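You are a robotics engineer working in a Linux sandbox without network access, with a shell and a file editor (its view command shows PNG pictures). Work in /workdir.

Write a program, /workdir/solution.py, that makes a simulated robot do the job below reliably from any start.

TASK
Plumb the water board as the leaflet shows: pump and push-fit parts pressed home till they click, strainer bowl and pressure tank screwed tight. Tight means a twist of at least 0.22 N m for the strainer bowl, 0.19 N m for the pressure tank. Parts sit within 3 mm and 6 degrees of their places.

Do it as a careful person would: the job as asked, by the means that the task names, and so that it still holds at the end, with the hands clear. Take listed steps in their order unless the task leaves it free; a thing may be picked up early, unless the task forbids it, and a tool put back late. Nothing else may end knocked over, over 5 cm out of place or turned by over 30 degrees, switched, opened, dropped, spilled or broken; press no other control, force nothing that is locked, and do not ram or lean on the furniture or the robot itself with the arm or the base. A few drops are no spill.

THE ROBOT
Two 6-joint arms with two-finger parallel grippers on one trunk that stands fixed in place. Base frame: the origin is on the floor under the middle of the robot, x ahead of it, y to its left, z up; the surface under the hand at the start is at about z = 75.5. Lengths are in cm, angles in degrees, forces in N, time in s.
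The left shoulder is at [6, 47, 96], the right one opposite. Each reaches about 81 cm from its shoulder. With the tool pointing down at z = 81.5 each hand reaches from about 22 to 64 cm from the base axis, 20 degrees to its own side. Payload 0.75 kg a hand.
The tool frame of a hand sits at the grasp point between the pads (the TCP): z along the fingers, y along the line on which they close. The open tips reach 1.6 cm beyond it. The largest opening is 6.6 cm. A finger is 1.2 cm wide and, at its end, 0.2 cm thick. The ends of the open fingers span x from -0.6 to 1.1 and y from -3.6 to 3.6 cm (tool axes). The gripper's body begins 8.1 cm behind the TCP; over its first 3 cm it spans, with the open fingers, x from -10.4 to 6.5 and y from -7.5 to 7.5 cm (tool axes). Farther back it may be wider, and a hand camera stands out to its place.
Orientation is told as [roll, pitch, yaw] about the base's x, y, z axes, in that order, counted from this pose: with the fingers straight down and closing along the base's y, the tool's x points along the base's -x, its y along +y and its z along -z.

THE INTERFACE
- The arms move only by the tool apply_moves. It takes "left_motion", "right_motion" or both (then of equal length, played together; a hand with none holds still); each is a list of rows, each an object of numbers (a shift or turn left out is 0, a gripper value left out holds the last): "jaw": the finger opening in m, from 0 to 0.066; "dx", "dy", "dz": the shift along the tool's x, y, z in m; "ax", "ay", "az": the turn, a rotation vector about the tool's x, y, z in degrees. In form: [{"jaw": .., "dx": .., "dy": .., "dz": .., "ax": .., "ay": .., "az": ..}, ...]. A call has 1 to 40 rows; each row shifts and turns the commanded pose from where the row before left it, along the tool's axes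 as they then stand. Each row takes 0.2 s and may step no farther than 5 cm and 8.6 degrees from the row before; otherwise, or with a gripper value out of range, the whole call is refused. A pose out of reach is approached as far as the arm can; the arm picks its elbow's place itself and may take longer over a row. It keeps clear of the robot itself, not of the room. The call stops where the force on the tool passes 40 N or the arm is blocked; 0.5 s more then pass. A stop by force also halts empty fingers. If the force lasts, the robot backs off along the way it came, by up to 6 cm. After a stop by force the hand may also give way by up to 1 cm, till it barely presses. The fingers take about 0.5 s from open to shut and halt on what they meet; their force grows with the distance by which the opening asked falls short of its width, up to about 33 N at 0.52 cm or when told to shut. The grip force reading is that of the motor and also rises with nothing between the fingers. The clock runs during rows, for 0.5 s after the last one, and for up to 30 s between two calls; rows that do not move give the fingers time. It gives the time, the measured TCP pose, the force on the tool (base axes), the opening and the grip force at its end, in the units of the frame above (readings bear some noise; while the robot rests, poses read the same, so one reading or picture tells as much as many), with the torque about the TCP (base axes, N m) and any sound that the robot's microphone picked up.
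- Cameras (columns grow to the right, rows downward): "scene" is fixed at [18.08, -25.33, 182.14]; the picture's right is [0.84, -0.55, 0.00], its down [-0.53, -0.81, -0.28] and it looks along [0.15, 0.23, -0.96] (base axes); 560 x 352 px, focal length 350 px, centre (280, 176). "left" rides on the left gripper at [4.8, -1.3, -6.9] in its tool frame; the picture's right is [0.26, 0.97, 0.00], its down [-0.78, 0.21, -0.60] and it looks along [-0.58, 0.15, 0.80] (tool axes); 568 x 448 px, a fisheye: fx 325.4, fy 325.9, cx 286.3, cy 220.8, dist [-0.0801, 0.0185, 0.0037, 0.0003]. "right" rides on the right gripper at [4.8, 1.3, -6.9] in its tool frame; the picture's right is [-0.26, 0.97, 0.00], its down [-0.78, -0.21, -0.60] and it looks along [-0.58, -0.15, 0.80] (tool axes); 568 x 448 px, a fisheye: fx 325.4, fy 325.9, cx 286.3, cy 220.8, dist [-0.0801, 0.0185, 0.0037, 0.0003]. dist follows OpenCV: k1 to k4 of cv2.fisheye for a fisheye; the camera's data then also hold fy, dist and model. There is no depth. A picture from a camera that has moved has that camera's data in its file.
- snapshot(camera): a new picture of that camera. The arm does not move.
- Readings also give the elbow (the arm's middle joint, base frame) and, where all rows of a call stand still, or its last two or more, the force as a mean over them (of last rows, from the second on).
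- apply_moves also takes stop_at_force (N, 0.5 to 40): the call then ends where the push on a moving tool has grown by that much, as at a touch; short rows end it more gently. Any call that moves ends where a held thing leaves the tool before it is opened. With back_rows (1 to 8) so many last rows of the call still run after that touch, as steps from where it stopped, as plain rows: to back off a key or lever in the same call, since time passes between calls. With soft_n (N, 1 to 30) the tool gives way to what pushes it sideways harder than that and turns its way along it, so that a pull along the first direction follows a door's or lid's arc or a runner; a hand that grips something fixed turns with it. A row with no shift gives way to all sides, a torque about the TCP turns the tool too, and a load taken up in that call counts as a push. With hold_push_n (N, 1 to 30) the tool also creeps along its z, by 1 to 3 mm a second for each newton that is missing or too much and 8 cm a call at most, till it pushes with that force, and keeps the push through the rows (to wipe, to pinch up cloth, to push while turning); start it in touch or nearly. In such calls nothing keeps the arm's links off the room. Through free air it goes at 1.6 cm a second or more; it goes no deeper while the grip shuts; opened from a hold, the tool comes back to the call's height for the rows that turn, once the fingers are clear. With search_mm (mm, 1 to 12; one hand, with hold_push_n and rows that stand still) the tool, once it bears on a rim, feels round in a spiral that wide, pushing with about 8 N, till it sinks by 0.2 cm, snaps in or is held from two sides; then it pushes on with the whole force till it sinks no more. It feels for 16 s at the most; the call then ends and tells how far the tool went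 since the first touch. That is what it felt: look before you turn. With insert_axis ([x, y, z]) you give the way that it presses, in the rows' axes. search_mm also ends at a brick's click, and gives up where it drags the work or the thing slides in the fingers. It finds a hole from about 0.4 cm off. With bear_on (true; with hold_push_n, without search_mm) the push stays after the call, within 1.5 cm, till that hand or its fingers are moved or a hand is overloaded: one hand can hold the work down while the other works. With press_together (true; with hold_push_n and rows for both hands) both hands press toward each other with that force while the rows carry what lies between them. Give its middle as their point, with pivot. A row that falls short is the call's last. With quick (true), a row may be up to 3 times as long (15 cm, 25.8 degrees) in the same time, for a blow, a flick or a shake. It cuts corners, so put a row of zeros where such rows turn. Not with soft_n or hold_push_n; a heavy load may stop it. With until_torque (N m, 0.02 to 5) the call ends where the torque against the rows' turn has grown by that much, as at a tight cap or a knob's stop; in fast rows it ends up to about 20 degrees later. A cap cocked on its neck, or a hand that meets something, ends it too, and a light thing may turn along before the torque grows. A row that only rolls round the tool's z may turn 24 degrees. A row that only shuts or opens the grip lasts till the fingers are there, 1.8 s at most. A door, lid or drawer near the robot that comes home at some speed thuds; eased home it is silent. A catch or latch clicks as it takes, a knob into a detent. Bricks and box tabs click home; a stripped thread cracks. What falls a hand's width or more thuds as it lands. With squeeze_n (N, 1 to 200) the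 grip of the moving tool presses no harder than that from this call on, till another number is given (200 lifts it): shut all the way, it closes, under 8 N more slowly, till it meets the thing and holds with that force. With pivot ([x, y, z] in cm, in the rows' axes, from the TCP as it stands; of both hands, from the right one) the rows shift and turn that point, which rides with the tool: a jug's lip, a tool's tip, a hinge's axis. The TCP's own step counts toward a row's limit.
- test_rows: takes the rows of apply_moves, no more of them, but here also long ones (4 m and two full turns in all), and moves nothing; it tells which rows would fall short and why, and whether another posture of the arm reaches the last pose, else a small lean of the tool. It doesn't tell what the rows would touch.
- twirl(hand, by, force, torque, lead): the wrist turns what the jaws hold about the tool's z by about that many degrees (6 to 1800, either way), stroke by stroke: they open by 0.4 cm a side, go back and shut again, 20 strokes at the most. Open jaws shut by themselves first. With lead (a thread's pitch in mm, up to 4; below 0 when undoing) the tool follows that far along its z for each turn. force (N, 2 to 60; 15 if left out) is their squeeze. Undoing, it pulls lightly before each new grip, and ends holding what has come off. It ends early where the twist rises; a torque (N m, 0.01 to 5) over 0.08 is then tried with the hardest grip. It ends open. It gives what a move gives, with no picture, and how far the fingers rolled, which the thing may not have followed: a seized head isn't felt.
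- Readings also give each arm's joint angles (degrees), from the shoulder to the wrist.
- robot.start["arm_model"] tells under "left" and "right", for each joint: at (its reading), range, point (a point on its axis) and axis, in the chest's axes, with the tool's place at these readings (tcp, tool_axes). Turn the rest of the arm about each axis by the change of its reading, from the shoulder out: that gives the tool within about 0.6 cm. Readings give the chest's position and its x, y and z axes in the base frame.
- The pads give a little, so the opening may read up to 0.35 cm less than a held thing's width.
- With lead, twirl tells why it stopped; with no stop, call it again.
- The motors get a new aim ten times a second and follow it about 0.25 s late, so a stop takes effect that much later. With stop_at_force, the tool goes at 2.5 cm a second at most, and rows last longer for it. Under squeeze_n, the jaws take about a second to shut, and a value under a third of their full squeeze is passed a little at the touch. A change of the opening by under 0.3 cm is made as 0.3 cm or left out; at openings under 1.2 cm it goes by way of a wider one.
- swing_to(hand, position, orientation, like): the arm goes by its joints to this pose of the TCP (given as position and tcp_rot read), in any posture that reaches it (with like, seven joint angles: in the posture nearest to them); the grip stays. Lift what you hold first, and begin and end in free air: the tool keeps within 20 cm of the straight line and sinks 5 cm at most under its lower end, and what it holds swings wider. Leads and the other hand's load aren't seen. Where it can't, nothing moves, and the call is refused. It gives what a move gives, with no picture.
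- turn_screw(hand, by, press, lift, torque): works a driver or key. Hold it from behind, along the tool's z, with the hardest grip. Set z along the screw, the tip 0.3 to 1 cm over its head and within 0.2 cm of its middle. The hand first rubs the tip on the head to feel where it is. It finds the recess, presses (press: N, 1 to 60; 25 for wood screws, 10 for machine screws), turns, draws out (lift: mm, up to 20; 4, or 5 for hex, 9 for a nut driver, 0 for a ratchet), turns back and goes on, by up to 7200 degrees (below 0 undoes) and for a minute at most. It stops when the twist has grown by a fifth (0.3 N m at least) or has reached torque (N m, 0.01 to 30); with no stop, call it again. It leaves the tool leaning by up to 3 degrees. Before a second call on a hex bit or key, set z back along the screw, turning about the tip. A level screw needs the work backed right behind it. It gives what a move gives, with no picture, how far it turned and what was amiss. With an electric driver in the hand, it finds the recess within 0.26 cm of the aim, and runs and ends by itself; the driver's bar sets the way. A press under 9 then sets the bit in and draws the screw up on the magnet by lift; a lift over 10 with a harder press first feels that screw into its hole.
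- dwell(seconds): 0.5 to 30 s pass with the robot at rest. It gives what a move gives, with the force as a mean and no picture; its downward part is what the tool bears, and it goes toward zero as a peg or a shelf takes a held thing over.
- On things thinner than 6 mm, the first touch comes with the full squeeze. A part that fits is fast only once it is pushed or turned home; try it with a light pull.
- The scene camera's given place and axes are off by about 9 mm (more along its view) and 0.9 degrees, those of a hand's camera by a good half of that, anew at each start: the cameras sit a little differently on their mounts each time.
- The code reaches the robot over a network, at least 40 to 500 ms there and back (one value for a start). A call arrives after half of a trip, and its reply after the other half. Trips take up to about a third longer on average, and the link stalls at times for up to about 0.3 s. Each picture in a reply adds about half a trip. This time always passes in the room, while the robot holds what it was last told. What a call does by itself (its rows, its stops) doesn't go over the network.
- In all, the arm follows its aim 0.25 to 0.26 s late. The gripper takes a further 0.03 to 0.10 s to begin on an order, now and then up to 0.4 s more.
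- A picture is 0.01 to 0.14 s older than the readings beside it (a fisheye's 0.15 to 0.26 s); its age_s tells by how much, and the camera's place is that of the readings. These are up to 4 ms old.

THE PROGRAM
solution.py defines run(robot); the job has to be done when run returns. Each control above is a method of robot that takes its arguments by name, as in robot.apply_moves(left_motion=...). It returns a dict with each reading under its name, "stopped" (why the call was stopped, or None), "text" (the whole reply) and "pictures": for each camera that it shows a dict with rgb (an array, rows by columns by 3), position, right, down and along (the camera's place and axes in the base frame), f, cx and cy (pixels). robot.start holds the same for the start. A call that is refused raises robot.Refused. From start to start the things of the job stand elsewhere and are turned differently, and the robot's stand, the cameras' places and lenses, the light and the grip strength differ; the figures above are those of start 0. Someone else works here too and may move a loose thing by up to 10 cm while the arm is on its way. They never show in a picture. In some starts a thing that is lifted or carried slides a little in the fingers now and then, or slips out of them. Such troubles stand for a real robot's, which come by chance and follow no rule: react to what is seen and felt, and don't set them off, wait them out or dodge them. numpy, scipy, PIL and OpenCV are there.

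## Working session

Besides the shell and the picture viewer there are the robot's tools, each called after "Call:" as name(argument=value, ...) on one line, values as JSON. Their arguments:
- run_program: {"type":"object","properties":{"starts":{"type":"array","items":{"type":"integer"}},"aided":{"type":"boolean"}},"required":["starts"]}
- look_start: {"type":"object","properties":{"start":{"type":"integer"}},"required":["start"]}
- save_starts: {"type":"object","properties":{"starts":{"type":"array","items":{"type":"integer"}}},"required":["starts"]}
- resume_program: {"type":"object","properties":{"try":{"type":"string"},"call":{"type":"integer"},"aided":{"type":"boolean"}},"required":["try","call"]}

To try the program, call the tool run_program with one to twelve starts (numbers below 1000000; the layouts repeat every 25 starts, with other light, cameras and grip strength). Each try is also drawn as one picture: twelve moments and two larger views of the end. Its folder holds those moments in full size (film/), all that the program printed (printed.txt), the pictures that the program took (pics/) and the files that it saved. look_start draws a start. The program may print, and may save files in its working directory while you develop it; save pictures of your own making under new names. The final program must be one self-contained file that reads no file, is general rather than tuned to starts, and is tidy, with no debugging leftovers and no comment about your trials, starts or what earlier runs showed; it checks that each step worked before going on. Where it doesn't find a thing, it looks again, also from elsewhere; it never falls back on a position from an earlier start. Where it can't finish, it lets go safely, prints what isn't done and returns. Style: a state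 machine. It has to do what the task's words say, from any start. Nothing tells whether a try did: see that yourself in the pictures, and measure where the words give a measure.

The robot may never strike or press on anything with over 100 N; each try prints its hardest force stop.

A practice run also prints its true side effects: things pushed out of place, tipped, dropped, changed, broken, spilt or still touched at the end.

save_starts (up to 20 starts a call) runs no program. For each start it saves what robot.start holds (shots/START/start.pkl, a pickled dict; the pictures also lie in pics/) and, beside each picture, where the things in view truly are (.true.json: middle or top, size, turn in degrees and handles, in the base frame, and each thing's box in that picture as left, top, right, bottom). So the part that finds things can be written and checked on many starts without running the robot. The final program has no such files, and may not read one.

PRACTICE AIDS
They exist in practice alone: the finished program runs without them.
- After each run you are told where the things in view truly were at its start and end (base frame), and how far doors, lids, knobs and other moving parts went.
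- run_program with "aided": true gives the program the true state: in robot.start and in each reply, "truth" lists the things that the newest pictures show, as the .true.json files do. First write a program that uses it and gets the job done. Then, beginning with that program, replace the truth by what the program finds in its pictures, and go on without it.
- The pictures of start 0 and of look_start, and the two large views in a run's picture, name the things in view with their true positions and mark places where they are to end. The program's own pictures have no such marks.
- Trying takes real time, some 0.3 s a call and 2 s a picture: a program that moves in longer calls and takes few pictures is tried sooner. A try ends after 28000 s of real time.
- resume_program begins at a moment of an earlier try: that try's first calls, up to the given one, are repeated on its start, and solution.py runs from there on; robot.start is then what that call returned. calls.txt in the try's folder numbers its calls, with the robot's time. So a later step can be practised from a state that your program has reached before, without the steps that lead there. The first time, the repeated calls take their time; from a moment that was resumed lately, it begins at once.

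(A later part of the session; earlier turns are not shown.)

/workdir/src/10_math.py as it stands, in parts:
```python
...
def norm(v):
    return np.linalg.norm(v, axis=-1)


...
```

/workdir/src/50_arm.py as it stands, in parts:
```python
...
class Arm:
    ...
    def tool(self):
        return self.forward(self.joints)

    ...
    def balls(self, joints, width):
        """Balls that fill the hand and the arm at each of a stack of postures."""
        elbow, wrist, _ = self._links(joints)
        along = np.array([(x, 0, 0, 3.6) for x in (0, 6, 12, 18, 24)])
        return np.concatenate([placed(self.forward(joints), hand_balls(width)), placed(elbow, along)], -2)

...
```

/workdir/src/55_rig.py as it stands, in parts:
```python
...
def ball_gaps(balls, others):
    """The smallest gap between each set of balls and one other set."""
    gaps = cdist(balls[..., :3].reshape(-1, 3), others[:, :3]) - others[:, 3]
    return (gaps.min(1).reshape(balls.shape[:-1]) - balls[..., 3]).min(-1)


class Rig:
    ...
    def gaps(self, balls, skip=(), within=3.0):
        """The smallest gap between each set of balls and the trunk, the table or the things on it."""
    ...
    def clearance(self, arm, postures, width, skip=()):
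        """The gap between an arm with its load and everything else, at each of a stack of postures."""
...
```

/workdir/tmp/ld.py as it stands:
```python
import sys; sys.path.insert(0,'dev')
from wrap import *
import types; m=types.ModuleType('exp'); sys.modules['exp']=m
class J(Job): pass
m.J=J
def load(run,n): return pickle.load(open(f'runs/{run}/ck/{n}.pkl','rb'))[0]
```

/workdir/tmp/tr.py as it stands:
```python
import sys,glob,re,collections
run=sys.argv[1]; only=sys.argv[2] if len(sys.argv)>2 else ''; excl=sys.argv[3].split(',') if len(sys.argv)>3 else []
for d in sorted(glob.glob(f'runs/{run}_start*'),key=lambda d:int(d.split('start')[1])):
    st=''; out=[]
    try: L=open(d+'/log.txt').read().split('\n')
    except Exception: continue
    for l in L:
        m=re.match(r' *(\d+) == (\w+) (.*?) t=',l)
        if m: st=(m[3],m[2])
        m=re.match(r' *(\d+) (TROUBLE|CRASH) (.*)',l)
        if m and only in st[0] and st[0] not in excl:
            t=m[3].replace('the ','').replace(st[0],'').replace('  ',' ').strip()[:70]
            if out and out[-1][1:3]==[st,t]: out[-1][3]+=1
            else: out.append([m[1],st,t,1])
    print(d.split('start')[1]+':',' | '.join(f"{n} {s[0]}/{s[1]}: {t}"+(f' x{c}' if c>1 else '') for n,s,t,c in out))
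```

```bash
cd /workdir && python3 tmp/tr.py 038; python3 tmp/pt.py 038 '[14,22]' pump 30 'gripped|way|over|touch|dipped|seen|drawn|F\d+|TROUBLE|the'
```

```text
12: 1243 bowl/screw: left arm stopped in row 35 (left hand): held thing left tool; commande | 1275 bowl/screw: left arm stopped in row 38 (left hand): force on tool passed its limit | 1299 bowl/screw: left arm stopped in row 34 (left hand): force on tool passed its limit
13: 
14: 1037 pump/dip: something is in way of right arm | 1042 pump/align: right arm stopped in row 2 (right hand): force on tool passed its limi | 1052 pump/dip: something is in way of right arm | 1075 pump/press: no clear route for left arm
15: 1066 bowl/pick: is not in its place | 1190 bowl/screw: left arm stopped in row 38 (left hand): held thing left tool; commande | 1214 bowl/screw: left arm stopped in row 31 (left hand): force on tool passed its limit | 1244 bowl/screw: left arm stopped in row 39 (left hand): force on tool passed its limit
16: 
17: 1088 screen/pick: something is in way of left arm | 1137 screen/release: does not lie in its seat | 1167 screen/hand_over: is not in its place
19: 
22: 1056 pump/dip: something is in way of right arm | 1060 pump/align: right arm stopped in row 2 (right hand): force on tool passed its limi | 1064 pump/align: right arm stopped in row 3 (right hand): force on tool passed its limi | 1089 pump/press: no clear route for left arm
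--- 14
1011 gripped  width=4.80 wanted=4.88 lean=22.27 tilt=21.86 q=38,20,129,-35,37,98
1013 way fix 2.68 lean=22.29 w=4.80
1025 over 1 h=1.28 [.09 .12] t-.1,-.1 F-12,-14,-2 Tz0.04 w=4.80
1030 touch h=.69 [.00 -.08] t-.5,.1 F-7,-9,3 Tz0.06 w=4.80
1032 dipped h=.43 [-.02 .07] t-.1,-.4 F5,6,7 Tz0.29 w=4.80
1033 drawn 3 h=.61 [.13 .18] t0.2,-.7 F2,2,-13 Tz-.01 w=4.80
1034 drawn 5 h=.79 [.36 .37] t0.7,-1.4 F8,10,-13 Tz0.05 w=4.80
1035 drawn 8 h=1.17 [.71 .72] t1.4,-2.2 F11,14,-15 Tz0.07 w=4.80
1037 TROUBLE something is in the way of the right arm
1039 drawn 3 h=.93 [-.12 -.25] t-.6,.6 F2,3,-12 Tz0.02 w=4.80
1041 way fix 3.46 lean=25.53 w=4.80
1042 TROUBLE in row 2 : limit at 40 N
1045 way fix 3.54 lean=24.48 w=4.80
1050 drawn 3 h=1.00 [-.43 -.10] t-1.7,4.2 F-4,-4,-8 Tz0.04 w=4.80
1052 TROUBLE something is in the way of the right arm
1054 drawn 3 h=1.11 [.01 .13] t-.3,.9 F-6,-7,-8 Tz0.02 w=4.80
1056 way fix 3.50 lean=25.87 w=4.80
1071 over 1 h=.46 [-.07 .03] t-.3,.5 F10,13,-10 Tz-.01 w=4.80
1071 touch h=.46 [-.07 .03] t-.3,.5 F10,13,-10 Tz-.01 w=4.80
1073 dipped h=.15 [-.11 .08] t0.2,.2 F-2,-2,9 Tz0.26 w=4.80
1075 seen h=.18 [-.13 -.01] t0.1,.1 F-2,-2,9 Tz0.26 w=4.80
1075 TROUBLE no clear route for the left arm
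1077 drawn 3 h=.48 [-.01 .17] t-.1,.0 F-9,-12,-11 Tz0.09 w=4.80
1078 drawn 5 h=.54 [.03 .18] t-.0,.1 F-4,-4,-11 Tz-.07 w=4.80
1079 drawn 8 h=.74 [.06 .28] t-.1,-.1 F-0,-0,-11 Tz0.06 w=4.80
1080 drawn 12 h=.97 [.08 .43] t-.4,-.5 F-8,-7,-14 Tz0.22 w=4.80
--- 22
1012 gripped  width=4.84 wanted=4.88 lean=22.27 tilt=21.93 q=37,18,131,-41,32,82
1014 way fix 2.87 lean=22.57 w=4.82
1029 over 1 h=1.01 [.00 .05] t-.1,-.0 F-1,-1,-3 Tz0.06 w=4.82
1032 touch h=.83 [-.01 .05] t0.0,.0 F-11,-13,2 Tz0.01 w=4.82
1034 dipped h=.82 [.00 .05] t0.2,.2 F3,4,8 Tz-.02 w=4.82
1035 drawn 3 h=1.07 [.09 .28] t0.5,-.0 F2,2,-13 Tz-.03 w=4.82
1045 over 2 h=1.12 [.08 .05] t-.1,.2 F-1,-2,-4 Tz0.05 w=4.82
1049 touch h=.81 [-.01 -.01] t-.3,.4 F1,-0,3 Tz0.10 w=4.82
1051 dipped h=.57 [.08 -.02] t-.1,-.3 F8,8,6 Tz0.30 w=4.80
1052 drawn 3 h=.63 [-.02 .11] t0.3,-.1 F6,9,-15 Tz0.02 w=4.80
1053 drawn 5 h=.77 [.06 .25] t0.7,-.2 F6,7,-16 Tz0.08 w=4.80
1054 drawn 8 h=1.28 [.29 .72] t1.6,-.4 F9,9,-16 Tz0.05 w=4.80
1056 TROUBLE something is in the way of the right arm
1059 way fix 2.96 lean=24.67 w=4.80
1060 TROUBLE in row 2 : limit at 40 N
1063 way fix 2.99 lean=24.06 w=4.80
1064 TROUBLE in row 3 : limit at 40 N
1067 way fix 3.01 lean=22.41 w=4.80
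1080 over 1 h=1.08 [.10 .08] t0.1,.0 F-1,-1,-3 Tz-.01 w=4.80
1085 touch h=.50 [.14 -.10] t-.2,.3 F-8,-12,-0 Tz-.01 w=4.80
1087 dipped h=.22 [.23 -.10] t-.3,-.2 F-10,-15,7 Tz-.06 w=4.80
1089 seen h=.16 [-.03 -.02] t-.0,-.3 F-10,-15,7 Tz-.06 w=4.80
1089 TROUBLE no clear route for the left arm
1091 drawn 3 h=.32 [.28 .05] t-.2,-.2 F-2,-3,-12 Tz-.10 w=4.80
1092 drawn 5 h=.81 [.50 .32] t0.2,-.6 F3,4,-12 Tz-.02 w=4.80
1093 drawn 8 h=1.51 [.81 .83] t0.9,-1.2 F2,2,-16 Tz-.08 w=4.80
```

```bash
cd /workdir && sed -n '/^1023/,/^1058/p' runs/038_start14/log.txt | grep -vE "anchor|settle" | cut -c1-200 | head -50; grep -E "^10(3[0-9]|4[0-2]) " runs/038_start14/moves.txt | cut -c1-160
```

```text
1025 over 1 h=1.28 xy=[0.09 0.12] tilt=[-0.15 -0.06 0.24] F=[-11.80 -14.00 -1.80] T=[-0.07 0.00 0.04] w=4.80 s=
1026 sink left=0.48 strain=[-0.01 1.40 -0.32 0.00 0.40 -0.20]
1027 sink left=0.17 strain=[-0.02 1.41 -0.33 0.10 0.29 -0.20]
1028 sink left=0.11 strain=[-0.01 1.59 -0.38 0.10 0.40 -0.20]
1029 sink left=0.09 strain=[-0.02 1.72 -0.38 0.20 0.41 -0.20]
1030 sink left=0.09 strain=[-0.01 1.85 -0.38 0.20 0.41 -0.20]
1030 touch h=0.69 xy=[0.00 -0.08] tilt=[-0.51 0.07 0.10] F=[-6.60 -8.60 3.00] T=[0.06 0.17 0.06] w=4.80 s=
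1032 dipped h=0.43 xy=[-0.02 0.07] tilt=[-0.11 -0.43 0.76] F=[4.90 6.20 7.00] T=[-0.15 -0.11 0.29] w=4.80 s=
1032 == dip pump t=44.00 cpu=3.13 real=07:11:32
1033 drawn 3 h=0.61 xy=[0.13 0.18] tilt=[0.25 -0.74 0.82] F=[2.30 2.00 -12.80] T=[-0.04 0.01 -0.01] w=4.80 s=
1034 drawn 5 h=0.79 xy=[0.36 0.37] tilt=[0.68 -1.41 1.07] F=[8.40 10.40 -12.90] T=[-0.33 0.13 0.05] w=4.80 s=
1035 drawn 8 h=1.17 xy=[0.71 0.72] tilt=[1.36 -2.24 1.23] F=[10.80 13.90 -15.30] T=[-0.34 0.15 0.07] w=4.80 s=
1037 TROUBLE something is in the way of the right arm 
1037 == recover pump t=51.80 cpu=3.18 real=07:11:56
1038 == lift pump t=52.70 cpu=3.20 real=07:11:59
1039 drawn 3 h=0.93 xy=[-0.12 -0.25] tilt=[-0.62 0.62 -0.04] F=[2.50 2.90 -12.00] T=[-0.12 0.09 0.02] w=4.80 s=
1040 == inspect pump t=56.30 cpu=3.22 real=07:12:10
1041 spot share=0.48 n=51 step=[-0.77 5.64 0.45 -0.55 0.03 0.36] pic=10 err=[0.16 -0.57 0.05] tilt 9.3/11
1041 way fix 3.46 lean=25.53 w=4.80
1041 == align pump t=56.30 cpu=3.42 real=07:12:13
1042 TROUBLE the right arm stopped in row 2 (right hand): the force on the tool passed its limit at 40 N (the readings are from after the stop); the commanded pose 
1042 == recover pump t=57.50 cpu=3.44 real=07:12:16
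1043 == lift pump t=58.50 cpu=3.45 real=07:12:19
1044 == inspect pump t=62.10 cpu=3.47 real=07:12:27
1045 spot share=0.51 n=56 step=[1.50 0.19 -0.12 -0.01 0.03 0.03] pic=11 err=[0.16 -0.61 0.02] tilt 11.1/13
1045 way fix 3.54 lean=24.48 w=4.80
1045 == align pump t=62.10 cpu=3.65 real=07:12:29
1049 spot share=0.46 n=56 step=[0.10 2.26 -0.80 -0.16 0.43 -0.05] pic=14 err=[0.19 -0.24 -0.07] tilt 4.6/4
1049 == dip pump t=65.60 cpu=4.10 real=07:12:42
1050 drawn 3 h=1.00 xy=[-0.43 -0.10] tilt=[-1.74 4.20 -0.64] F=[-3.60 -4.30 -8.40] T=[-0.36 0.18 0.04] w=4.80 s=
1052 TROUBLE something is in the way of the right arm 
1052 == recover pump t=70.00 cpu=4.13 real=07:12:51
1053 == lift pump t=70.90 cpu=4.15 real=07:12:53
1054 drawn 3 h=1.11 xy=[0.01 0.13] tilt=[-0.28 0.94 0.27] F=[-6.00 -7.40 -8.30] T=[0.19 -0.22 0.02] w=4.80 s=
1055 == inspect pump t=74.70 cpu=4.17 real=07:13:00
1056 spot share=0.41 n=49 step=[-1.12 -0.46 0.37 0.07 -0.04 0.07] pic=15 err=[0.23 -0.18 -0.00] tilt 4.9/5
1056 spot share=0.40 n=49 step=[-1.14 -0.50 0.36 0.07 -0.04 0.07] pic=16 err=[0.22 -0.19 -0.00] tilt 4.9/5
1056 way fix 3.50 lean=25.87 w=4.80
1056 == align pump t=74.70 cpu=4.48 real=07:13:03
1060 spot share=0.54 n=57 step=[-0.86 0.82 0.23 -0.11 -0.50 0.16] pic=19 err=[0.12 -0.69 0.06] tilt 4.3/4
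1060 == dip pump t=77.10 cpu=4.91 real=07:13:12
1065 spot share=0.45 n=93 step=[-0.46 0.51 -0.36 -0.06 -0.10 0.02] pic=22 err=[0.17 -0.79 0.05] tilt 1.7/0
1071 over 1 h=0.46 xy=[-0.07 0.03] tilt=[-0.34 0.49 0.04] F=[10.00 12.70 -9.90] T=[-0.32 0.17 -0.01] w=4.80 s=
1071 touch h=0.46 xy=[-0.07 0.03] tilt=[-0.34 0.49 0.04] F=[10.00 12.70 -9.90] T=[-0.32 0.17 -0.01] w=4.80 s=
1073 dipped h=0.15 xy=[-0.11 0.08] tilt=[0.17 0.25 0.30] F=[-2.50 -2.30 9.20] T=[0.01 0.13 0.26] w=4.80 s=
1075 spot share=0.44 n=45 step=[-0.27 0.04 0.04 0.01 0.05 0.00] pic=25 err=[0.18 -0.64 0.08] tilt 0.2/1
1075 spot share=0.44 n=45 step=[-0.26 0.08 0.07 0.01 0.05 0.00] pic=26 err=[0.18 -0.64 0.08] tilt 0.2/1
1075 seen h=0.18 xy=[-0.13 -0.01] tilt=[0.11 0.05 0.10] F=[-2.50 -2.30 9.20] T=[0.01 0.13 0.26] w=4.80 s=
1075 == press pump t=93.10 cpu=6.12 real=07:14:04
1075 TROUBLE no clear route for the left arm 
1030 right 2 t41.6 [43.0, 2.16, 80.78] F[-6.6, -8.6, 3.0] T[0.06, 0.17, 0.06] w4.8 g33.6 None {"right joints allow a turn about the tool's z of": [220.0, -130.0
1031 right 2 t42.8 [42.96, 2.23, 80.6] F[4.5, 5.6, 0.5] T[-0.41, 0.04, 0.18] w4.8 g32.5 None {"right joints allow a turn about the tool's z of": [220.0, -130.0]
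1032 right 3 t44.0 [42.95, 2.28, 80.52] F[4.9, 6.2, 7.0] T[-0.15, -0.11, 0.29] w4.8 g32.4 None {"right joints allow a turn about the tool's z of": [220.0, -130.
1033 right 11 t46.8 [43.09, 2.36, 80.71] F[2.3, 2.0, -12.8] T[-0.04, 0.01, -0.01] w4.8 g32.4 None {"right joints allow a turn about the tool's z of": [220.0, -1
1034 right 3 t48.0 [43.26, 2.5, 80.9] F[8.4, 10.4, -12.9] T[-0.33, 0.13, 0.05] w4.8 g31.9 None {"right joints allow a turn about the tool's z of": [220.0, -120.
1035 right 3 t49.2 [43.55, 2.79, 81.29] F[10.8, 13.9, -15.3] T[-0.34, 0.15, 0.07] w4.8 g32.4 None {"right joints allow a turn about the tool's z of": [220.0, -1
1036 right 6 t51.0 [42.92, 1.99, 80.9] F[9.7, 12.7, -15.5] T[0.27, -0.19, -0.04] w4.8 g32.9 None {"right joints allow a turn about the tool's z of": [220.0, -13
1037 right 1 t51.8 [42.91, 1.95, 80.92] F[8.5, 10.7, -14.0] T[0.23, -0.1, -0.05] w4.8 g32.4 None {"right joints allow a turn about the tool's z of": [220.0, -13
1038 right 2 t52.7 [42.91, 1.98, 80.97] F[9.4, 9.4, -13.8] T[0.21, -0.11, -0.04] w4.8 g32.5 None {"right joints allow a turn about the tool's z of": [220.0, -13
1039 right 2 t53.7 [42.92, 2.0, 81.02] F[2.5, 2.9, -12.0] T[-0.12, 0.09, 0.02] w4.8 g32.5 None {"right joints allow a turn about the tool's z of": [220.0, -130.
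1040 right 10 t56.3 [42.3, 1.27, 81.25] F[14.6, 18.3, -23.1] T[0.31, -0.17, -0.06] w4.8 g32.2 None {"right joints allow a turn about the tool's z of": [220.0, -
1042 right 2 t57.5 [42.28, 1.15, 80.93] F[-12.2, -15.2, -3.1] T[0.11, -0.21, -0.01] w4.8 g32.4 stopped in row 2 (right hand): the force on the tool passed its l
```

```bash
cd /workdir && cat > tmp/r1.py <<'EOF'
from ld import *
for run,n in (('038_start14',1075),('038_start22',1089)):
    job=load(run,n); rig=job.rig; a=rig.left; b=rig.right
    print(a.joints,b.joints,a.tool[:3,3],b.tool[:3,3])
    q=a.joints+np.linspace(0,1,11)[:,None]*(HOME-a.joints)
    B=a.balls(q,a.width)
    print(rig.gaps(B,[]),ball_gaps(B,b.balls(b.joints,b.width)))
    B=a.balls(a.joints,a.width); print(B[(norm(np.maximum(B[:,[0,2]]-TRUNK,0))-2.5-B[:,3]).argmin()])
    print(rig.clearance(a,HOME[None],a.width))
EOF
python3 tmp/r1.py 2>&1 | tail -20; python3 tmp/pt.py 038 '[12,15]' bowl 40 'gripped|way|over|dipped|seen|drawn|F\d+|TROUBLE|the|turned|pulled|swing'
```

```text
[ 74.94  44.86  86.71 -74.37  64.37  77.71] [ 53.44  45.93  75.19  -2.36  28.3  -38.05] [35.27  1.79 82.72] [43.46  0.94 79.39]
[3.   2.37 3.   3.   3.   3.   3.   3.   3.   3.   3.  ] [ 1.92 -0.84 -2.05  0.78  6.19 11.87 17.33 22.45 26.76 30.06 32.58]
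[23.36 -2.44 83.4   1.1 ]
[3.]
[ 76.02  44.91  88.27 -71.54  62.87 129.37] [ 51.27  49.83  65.1    1.6   44.94 -37.83] [34.37  1.88 82.  ] [44.    1.58 79.62]
[3.   2.86 3.   3.   3.   3.   3.   3.   3.   3.   3.  ] [ 1.22 -1.62 -3.03 -0.14  4.69 10.22 15.74 21.05 25.61 29.18 31.89]
[23.38  1.17 85.16  2.3 ]
[3.]
--- 12
1150 gripped  width=4.64 wanted=4.70 lean=.00 tilt=.24 q=19,15,128,-1,37,-5
1152 way fix 3.46 lean=2.25 w=4.64
1161 over 1 h=1.46 [.17 -.14] t-.2,-.1 F3,-3,4 Tz-.02 w=4.64
1165 dipped h=1.05 [.13 -.00] t0.1,.1 F-3,4,8 Tz-.04 w=4.64
1166 swing -270 45
1167 turned 119 h=.92 [-.02 -.21] t-.1,-.1 F4,-8,10 Tz0.08 w=4.64
1168 pulled h=1.91 [.47 -.54] t0.5,-1.8 F-0,2,-8 Tz0.02 w=4.64
1178 over 2 h=1.30 [.06 -.05] t0.1,.1 F-8,9,2 Tz0.07 w=4.64
1181 dipped h=1.13 [.12 -.15] t-.1,-.1 F-2,2,9 Tz-.09 w=4.64
1182 swing -280 35
1183 turned 120 h=1.03 [-.02 -.18] t-.1,.0 F4,-6,10 Tz0.04 w=4.64
1184 pulled h=2.15 [.57 -.70] t0.5,-1.9 F0,0,-8 Tz0.04 w=4.64
1195 over 3 h=1.30 [.09 -.05] t0.1,.0 F-9,13,0 Tz0.02 w=4.64
1198 dipped h=1.14 [.08 -.08] t0.2,.1 F-2,2,9 Tz0.06 w=4.64
1199 swing -275 35
1200 turned 120 h=1.03 [.19 -.02] t0.2,-.1 F2,-3,10 Tz0.01 w=4.61
1201 pulled h=2.18 [.64 -.33] t1.0,-1.9 F-0,0,-7 Tz0.01 w=4.61
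1209 over 4 h=1.57 [.03 -.08] t-.2,-.0 F-6,8,2 Tz-.01 w=4.61
1215 dipped h=.86 [-.17 .05] t0.4,.3 F-2,0,9 Tz0.04 w=4.61
1216 swing -275 35
1217 turned 120 h=.83 [.18 .14] t0.0,.2 F2,-3,10 Tz0.08 w=4.61
1218 pulled h=.85 [.15 .13] t-.1,.3 F-4,3,-18 Tz-.02 w=4.61
1219 turned 275 h=.68 [-.02 -.22] t-.3,.1 F-7,5,4 Tz0.17 w=4.61
1225 turned 585 h=.21 [-.01 -.04] t-.4,.0 F-5,1,2 Tz0.18 w=4.67
1231 turned 895 h=.22 [-.01 -.01] t0.0,-.3 F-10,9,5 Tz0.18 w=4.64
1236 turned 905 h=.40 [.01 -.02] t-.4,-.2 F-6,8,-2 Tz-.32 w=4.52
1243 turned 972 h=.28 [-2.18 -2.29] t-3.5,.1 F-4,5,-1 Tz-.14 w=.00
1243 TROUBLE in row 35 : the held thing left the tool
1258 gripped  width=4.61 wanted=4.70 lean=.00 tilt=.32 q=46,29,98,-1,54,-1
1258 swing -160 165
1259 turned 977 h=-.01 [.10 -.14] t-.3,-.1 F-5,5,-4 Tz-.08 w=4.52
1260 pulled h=.01 [.08 -.14] t-.2,-.1 F-4,5,-22 Tz-.12 w=4.52
1261 turned 979 h=.00 [.08 -.10] t-.2,.1 F-3,4,-2 Tz-.18 w=4.49
1269 turned 1058 h=.15 [.27 .40] t0.1,.5 F-4,3,0 Tz-.15 w=4.52
1275 turned 1137 h=-.14 [-2.14 .51] t-2.2,4.1 F-3,6,0 Tz-.66 w=3.80
1275 TROUBLE in row 38 : limit at 48 N
1288 gripped  width=4.64 wanted=4.70 lean=.00 tilt=.31 q=46,28,98,-1,54,-2
1288 swing -160 165
1289 turned 1142 h=-.02 [.10 -.08] t0.2,-.1 F-3,5,-2 Tz-.98 w=4.61
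1290 pulled h=.00 [.08 -.08] t0.4,-.2 F-2,2,-16 Tz-.77 w=4.61
--- 15
1066 TROUBLE the bowl is not in its place
1085 gripped  width=4.62 wanted=4.70 lean=.00 tilt=.56 q=29,19,121,-1,38,2
1087 way fix 3.72 lean=6.06 w=4.62
1095 over 1 h=1.50 [.09 -.17] t-.1,.1 F-10,11,1 Tz0.06 w=4.62
1099 dipped h=1.07 [-.01 -.16] t0.2,.3 F-4,4,8 Tz0.00 w=4.62
1100 swing -275 40
1101 turned 120 h=1.10 [-.02 -.05] t0.2,-.2 F9,-11,-3 Tz0.05 w=4.62
1102 pulled h=2.12 [.41 -.34] t0.8,-1.9 F0,-1,-6 Tz-.05 w=4.62
1109 over 2 h=1.54 [.14 -.12] t-.3,-.1 F-10,11,2 Tz-.07 w=4.62
1114 dipped h=1.08 [.08 -.08] t0.1,.3 F-2,1,11 Tz0.10 w=4.62
1115 swing -275 40
1116 turned 120 h=1.10 [-.01 .05] t0.0,-.0 F9,-10,-2 Tz0.06 w=4.62
1117 pulled h=2.22 [.56 -.39] t0.9,-2.0 F3,-4,-5 Tz-.02 w=4.62
1124 over 3 h=1.43 [.15 -.08] t-.1,.1 F-10,11,1 Tz-.03 w=4.62
1128 dipped h=1.10 [.19 -.11] t-.1,.3 F-4,2,10 Tz0.09 w=4.62
1129 swing -275 40
1130 turned 119 h=1.13 [.00 .05] t0.1,.4 F6,-7,-4 Tz0.02 w=4.62
1131 pulled h=2.18 [.62 -.43] t0.8,-1.8 F-1,1,-7 Tz-.04 w=4.62
1142 over 4 h=1.36 [.07 -.18] t0.2,.1 F-2,2,2 Tz-.09 w=4.62
1146 dipped h=1.04 [.02 -.13] t0.5,.4 F-3,2,12 Tz0.05 w=4.62
1147 swing -275 40
1148 turned 120 h=.82 [-.16 .08] t-.1,.7 F8,-9,-5 Tz0.03 w=4.62
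1149 pulled h=1.66 [.31 -.19] t0.7,-.8 F0,0,-8 Tz-.01 w=4.62
1156 over 5 h=1.39 [.20 -.07] t-.2,.3 F-10,11,-0 Tz-.05 w=4.62
1158 dipped h=.71 [.05 .10] t0.3,.7 F-8,10,2 Tz-.06 w=4.62
1159 swing -275 40
1160 turned 119 h=.63 [.27 -.07] t-.0,-.9 F16,-16,-9 Tz0.06 w=4.59
1161 pulled h=.65 [.28 -.07] t-.0,-1.0 F3,-3,-19 Tz0.00 w=4.59
1162 turned 275 h=.50 [-.25 -.13] t0.2,.2 F-13,8,4 Tz0.14 w=4.59
1169 turned 591 h=.23 [.01 -.05] t-.7,-.0 F-6,3,1 Tz0.22 w=4.62
1177 turned 905 h=.19 [-.00 .01] t0.0,-.4 F-10,6,3 Tz0.18 w=4.62
1183 turned 944 h=.40 [.05 -.09] t0.0,-.2 F-4,3,-1 Tz-.40 w=4.56
1190 turned 1014 h=.17 [-2.32 -1.42] t-2.6,1.2 F-3,4,-1 Tz-.14 w=.00
1190 TROUBLE in row 38 : the held thing left the tool
1203 gripped  width=4.49 wanted=4.70 lean=.00 tilt=.12 q=43,33,89,-1,56,-1
1203 swing -160 165
1204 turned 1016 h=.05 [.14 -.15] t-.1,.0 F-3,5,-1 Tz-.55 w=4.49
1205 pulled h=.08 [.14 -.13] t0.1,.0 F-0,2,-15 Tz-.35 w=4.49
1206 turned 1017 h=.04 [.14 -.14] t-.1,.1 F-2,3,0 Tz-.23 w=4.49
1214 turned 1147 h=.09 [-3.43 -1.36] t-4.7,2.9 F-6,3,2 Tz-.03 w=.00
```

```bash
cd /workdir && for s in 12 15; do awk '/== dip bowl/{f=1} /== screw/{f=0} f' runs/038_start$s/log.txt | grep -E "spot|touch" | sed -E 's/step=\[[^]]*\]//; s/ F=.*//' | cut -c1-120; done; python3 tmp/pt.py 038 '[13,16]' bowl 40 'over|dipped|TROUBLE|the|turned|pulled|swing'; python3 tmp/pt.py 038 '[12,13,14,15,16,17,19,22]' ring 40 'gripped|in|rests' | sed -E 's/ F-?[0-9].*//; s/lean.*//' | paste -sd' ' | sed 's/--- /\n/g'
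```

```text
1159 spot share=0.61 n=66  pic=56 err=[0.04 0.57 -0.03] tilt 3.0/8
1165 touch h=1.05 xy=[0.13 -0.00] tilt=[0.05 0.10 -0.04]
1174 spot share=0.64 n=64  pic=59 err=[0.08 0.48 0.08] tilt 4.8/6
1181 touch h=1.13 xy=[0.12 -0.15] tilt=[-0.05 -0.09 -0.03]
1190 spot share=0.56 n=55  pic=62 err=[-0.00 0.51 0.03] tilt 3.9/7
1198 touch h=1.14 xy=[0.08 -0.08] tilt=[0.16 0.09 -0.15]
1207 spot share=0.57 n=57  pic=65 err=[-0.17 0.17 0.09] tilt 3.1/4
1215 touch h=0.86 xy=[-0.17 0.05] tilt=[0.39 0.30 0.14]
1094 spot share=0.51 n=54  pic=37 err=[-0.53 0.39 -0.11] tilt 2.5/9
1099 touch h=1.07 xy=[-0.01 -0.16] tilt=[0.20 0.34 -0.23]
1108 spot share=0.49 n=52  pic=40 err=[-0.49 0.46 -0.04] tilt 1.3/10
1114 touch h=1.08 xy=[0.08 -0.08] tilt=[0.08 0.27 -0.09]
1123 spot share=0.48 n=50  pic=43 err=[-0.55 0.42 -0.02] tilt 2.0/10
1128 touch h=1.10 xy=[0.19 -0.11] tilt=[-0.14 0.27 -0.23]
1137 spot share=0.42 n=43  pic=46 err=[-0.55 0.53 -0.03] tilt 1.4/10
1146 touch h=1.04 xy=[0.02 -0.13] tilt=[0.47 0.39 0.08]
1155 spot share=0.42 n=42  pic=49 err=[-0.51 0.62 -0.12] tilt 2.2/9
1158 touch h=0.71 xy=[0.05 0.10] tilt=[0.32 0.72 0.04]
--- 13
1095 over 1 h=1.57 [.18 -.17] t-.1,.2 F3,-2,5 Tz-.03 w=4.48
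1099 dipped h=.68 [-.16 .04] t0.6,1.2 F-6,4,2 Tz-.03 w=4.48
1100 swing -270 50
1101 turned 120 h=.34 [.17 .07] t0.1,.6 F8,-5,8 Tz-.04 w=4.48
1102 pulled h=.35 [.14 .03] t0.0,.5 F2,-2,-20 Tz0.01 w=4.48
1103 turned 270 h=.25 [-.09 -.11] t-.0,.1 F-12,5,4 Tz0.08 w=4.48
1111 turned 590 h=.19 [-.05 -.00] t0.5,.8 F-7,2,3 Tz0.12 w=4.64
1121 turned 908 h=.16 [-.04 -.03] t-.2,.2 F-1,-1,2 Tz0.31 w=4.54
1127 turned 912 h=.40 [.01 .00] t0.1,.3 F1,-1,2 Tz-.36 w=4.61
1134 turned 913 h=.39 [-.01 -.01] t-.2,.1 F-5,3,0 Tz-.06 w=4.54
--- 16
1096 over 1 h=1.34 [.15 -.07] t0.2,.2 F-10,7,2 Tz0.06 w=4.62
1101 dipped h=.94 [.09 -.02] t0.5,.4 F-1,-1,15 Tz0.06 w=4.62
1102 swing -285 40
1103 turned 120 h=.78 [.15 -.12] t-.3,-.2 F7,-8,14 Tz0.07 w=4.65
1104 pulled h=.80 [.14 -.14] t-.3,-.1 F1,-1,-16 Tz-.02 w=4.65
1105 turned 285 h=.66 [-.16 -.05] t0.6,-.1 F-15,12,6 Tz0.04 w=4.62
1114 turned 609 h=.11 [-.05 .02] t-.1,-.0 F-8,6,0 Tz0.10 w=4.56
1122 turned 934 h=.15 [-.07 .00] t0.0,-.0 F-12,8,4 Tz0.15 w=4.53
1128 turned 1011 h=.32 [.07 -.07] t-.2,.3 F1,-1,2 Tz-.26 w=4.62
1133 turned 1012 h=.39 [.02 .01] t-.0,.1 F2,-2,1 Tz-.14 w=4.56

12 1047 gripped  width=.38 wanted=.40  1065 gripped  width=.46 wanted=.40  1081 gripped  width=.49 wanted=.40  1101 in h=1.62 [.00 .00] t0.1,.3 1105 rests h=.17 [-.01 -.03] t-.0,-1.2 
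13 1011 gripped  width=.38 wanted=.40  1031 in h=1.77 [.06 -.09] t-.1,-.1 1035 rests h=.24 [.01 .05] t1.6,-.9 
14 1097 gripped  width=.43 wanted=.40  1119 in h=1.92 [.02 -.08] t-.1,-.2 1123 rests h=.19 [-.02 .04] t0.8,1.3 
15 1010 gripped  width=.37 wanted=.40  1024 in h=1.75 [.04 .00] t-.2,-.1 1028 rests h=.15 [-.06 .01] t-.8,-.5 
16 1010 gripped  width=.43 wanted=.40  1031 in h=1.82 [.04 -.07] t-.2,-.1 1035 rests h=.16 [.01 -.07] t-.3,-.5 
17 1059 gripped  width=.44 wanted=.40  1079 in h=2.01 [.12 -.13] t-.2,-.2 1083 rests h=.22 [-.05 .02] t-.4,.4 
19 1010 gripped  width=.43 wanted=.40  1027 gripped  width=.43 wanted=.40  1043 gripped  width=.47 wanted=.40  1063 in h=1.55 [-.05 -.02] t0.0,.4 1067 rests h=.17 [.01 .05] t0.1,-.2 
22 1105 gripped  width=.44 wanted=.40  1125 in h=2.07 [.05 -.07] t-.1,-.2 1129 rests h=.20 [.04 .12] t0.4,-1.3
```

```bash
cd /workdir && for s in 12 13 15 16; do echo -- $s; awk '/== pick bowl/{f=1} /over 1/{f=0} f' runs/038_start$s/log.txt | grep -E "spot|gripped" | sed -E 's/ F=.*//' | cut -c1-150; done; cat tmp/f.py; python3 tmp/f.py 038_start15 '[31,34,37]' 0.7 2
```

```text
-- 12
1143 spot share=0.47 n=18 step=[-0.04 0.05 4.37 -0.06 0.01 -0.10] pic=48 err=[-0.07 0.23 -0.10] tilt 0.1/0
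1145 spot share=0.35 n=17 step=[0.01 0.06 0.68 0.27 -0.10 -0.13] pic=49 err=[0.20 0.13 -0.23] tilt 0.2/0
1150 gripped miss=[-0.13 -0.06 0.20 -0.01 -0.02 -0.04] width=4.64 wanted=4.70 lean=0.00 tilt=0.24 q=[18.63 14.71 128.02 -0.69 37.11 -5.00]
1152 spot share=0.30 n=18 step=[-0.91 -2.19 0.81 0.49 -0.12 -0.04] pic=50 err=[0.58 -0.05 -0.32] tilt 2.4/0
1156 spot share=0.55 n=57 step=[-10.53 1.69 6.38 -0.06 -0.78 -0.10] pic=53 err=[-0.06 0.48 -0.37] tilt 10.4/2
1159 spot share=0.61 n=66 step=[-2.71 0.30 5.70 -0.01 -0.08 0.33] pic=56 err=[0.04 0.57 -0.03] tilt 3.0/8
-- 13
1077 spot share=0.38 n=14 step=[0.06 0.01 11.20 0.11 0.15 -0.20] pic=28 err=[0.37 0.34 -0.19] tilt 0.2/0
1079 spot share=0.35 n=13 step=[-0.14 0.05 -0.47 -0.15 -0.10 0.11] pic=29 err=[0.23 0.24 -0.08] tilt 0.1/0
1084 gripped miss=[-0.05 0.24 -0.05 0.01 -0.00 -0.05] width=4.51 wanted=4.70 lean=0.00 tilt=0.33 q=[8.96 14.46 128.41 2.53 39.09 -3.70]
1086 spot share=0.57 n=38 step=[0.34 4.70 1.88 0.03 0.06 0.18] pic=30 err=[0.46 0.26 0.06] tilt 4.7/1
1090 spot share=0.55 n=56 step=[3.28 0.23 8.19 0.04 -0.22 0.04] pic=33 err=[0.14 0.01 -0.04] tilt 3.5/5
1093 spot share=0.69 n=41 step=[-0.20 -0.66 3.95 -0.02 0.28 -0.35] pic=36 err=[0.12 0.22 -0.36] tilt 0.4/2
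-- 15
1066 spot share=0.04 n=1 step=[0.01 -0.01 0.05 0.55 0.38 0.10] pic=28 err=[0.04 6.07 0.10] tilt 0.2/0
1078 spot share=0.56 n=22 step=[-0.12 0.02 -5.48 -0.08 0.10 -0.12] pic=29 err=[-0.53 0.03 -0.09] tilt 0.0/0
1080 spot share=0.39 n=18 step=[-0.02 0.11 -6.47 0.31 -0.02 -0.09] pic=30 err=[-0.21 0.01 -0.18] tilt 0.1/0
1085 gripped miss=[0.13 0.24 -0.01 -0.02 0.02 -0.05] width=4.62 wanted=4.70 lean=0.00 tilt=0.56 q=[28.90 18.63 121.22 -1.30 38.31 1.80]
1087 spot share=0.57 n=37 step=[2.96 5.58 0.16 -0.04 0.19 0.17] pic=31 err=[-0.06 -0.00 -0.11] tilt 5.8/1
1091 spot share=0.48 n=51 step=[-2.51 -1.99 5.01 0.10 -0.10 0.03] pic=34 err=[-0.57 0.46 -0.05] tilt 4.0/6
1094 spot share=0.51 n=54 step=[-1.81 -1.55 1.52 0.10 -0.10 0.02] pic=37 err=[-0.53 0.39 -0.11] tilt 2.5/9
-- 16
1075 spot share=0.35 n=13 step=[0.03 0.02 8.29 0.15 0.05 -0.16] pic=28 err=[0.09 0.04 -0.15] tilt 0.1/0
1077 spot share=0.34 n=16 step=[-0.18 0.21 -3.29 0.17 -0.07 -0.02] pic=29 err=[0.27 -0.02 -0.17] tilt 0.3/0
1082 gripped miss=[-0.06 -0.07 0.15 -0.02 -0.02 0.03] width=4.62 wanted=4.70 lean=0.00 tilt=0.18 q=[9.00 21.79 114.93 -1.60 43.02 2.20]
1084 spot share=0.50 n=31 step=[-0.99 3.35 5.39 -0.09 0.09 0.02] pic=30 err=[0.37 0.02 -0.08] tilt 4.0/0
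1088 spot share=0.46 n=46 step=[1.06 -1.52 -3.75 0.08 -0.26 0.15] pic=33 err=[-0.11 0.01 0.06] tilt 2.2/4
1091 spot share=0.48 n=49 step=[-0.75 0.19 5.58 0.02 0.01 0.01] pic=36 err=[-0.12 0.04 0.08] tilt 0.8/4
import sys,cv2,numpy as np
sys.path.insert(0,'dev'); from geo import tile
run=sys.argv[1]; sc=float(sys.argv[3]) if len(sys.argv)>3 else .6
ims=[]
for n in eval(sys.argv[2]):
    im=cv2.imread(f'runs/{run}/fits/{n:03d}.jpg')
    ims+=[cv2.resize(x,None,fx=sc,fy=sc,interpolation=cv2.INTER_AREA) for x in np.hsplit(im,im.shape[1]//852)]
cv2.imwrite('tmp/a.png',tile(ims,int(sys.argv[4]) if len(sys.argv)>4 else 3))
```

View /workdir/tmp/a.png

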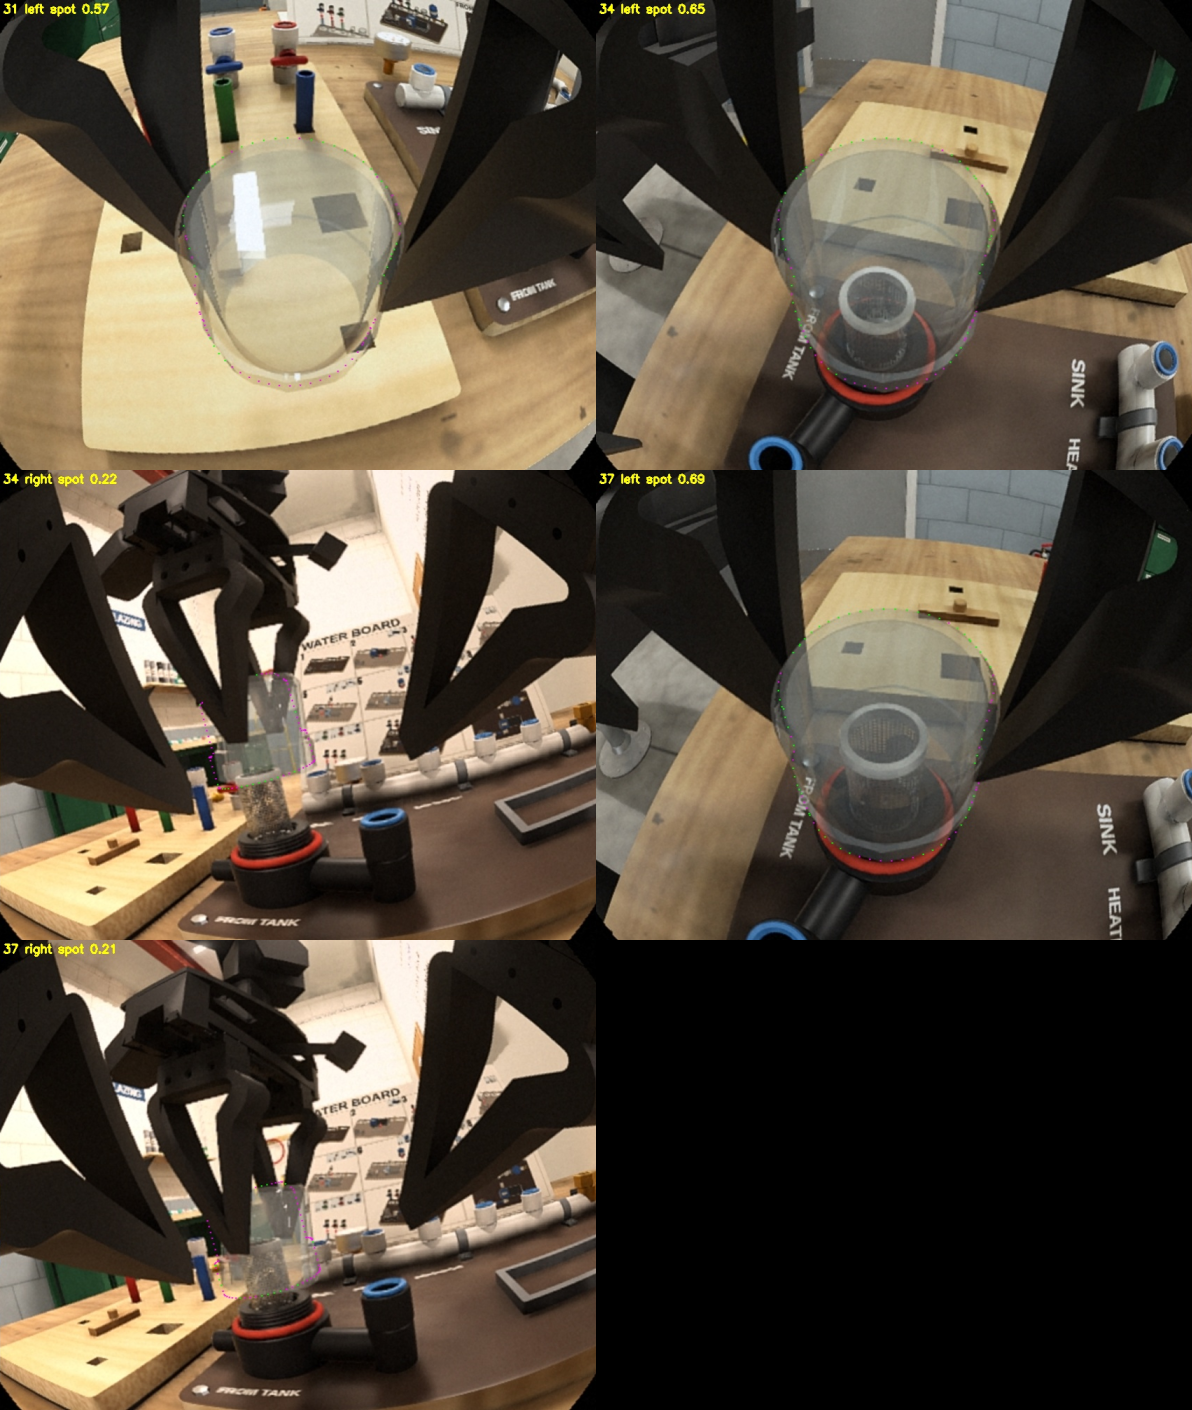

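```bash
cd /workdir && ls runs/038_start15/pics | tail -8; ls runs/038_start15; cat tmp/pe.py | head -40
```

```text
235_left.json
235_left.png
237_left.json
237_left.png
261_left.json
261_left.png
263_left.json
263_left.png
aims.txt
calls.txt
ck
film
film.png
fits
log.txt
moves.txt
pics
printed.txt
solution.py
import sys,re,glob; sys.path.insert(0,'dev')
from wrap import *
for d in sorted(sum([glob.glob(f'runs/{r}_start*') for r in sys.argv[1:]],[])):
    cks=sorted(glob.glob(d+'/ck/*.pkl'))
    if not cks: continue
    class J(Job): pass
    import __main__; 
    class U(pickle.Unpickler):
        def find_class(s,m,n): return J if n=='J' else super().find_class(m,n)
    job,_=U(open(cks[0],'rb')).load()
    p=[p for p in job.parts if p.name=='pump'][0]
    c=carry(job.board.pose@p.seat,(0,.45,3.2)); t=np.array([round((c[0]-3.5)/5)*5+3.5,round((c[1]-1.7)/5)*5+1.7,78.7]); off=c-t
    out=[]; last=None
    for l in open(d+'/log.txt'):
        if '== done pump' in l or '== pick screen' in l or '== pick tank' in l: break
        m=re.search(r' spot .*err=\[(.*?)\] tilt (\S+)',l)
        if m: last=np.array(m[1].split(),float)-off,m[2]
        m=re.match(r'\s*\d+ (touch|dipped) h=(\S+) xy=\[(.*?)\]',l)
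        if m and m[1]=='dipped' and last: out.append(f"{fmt(last[0])}{last[1]} h{m[2]}"); last=None
    print(d[5:],f'yaw{heading(job.board.pose[:3,0]):.1f}',' | '.join(out))
```

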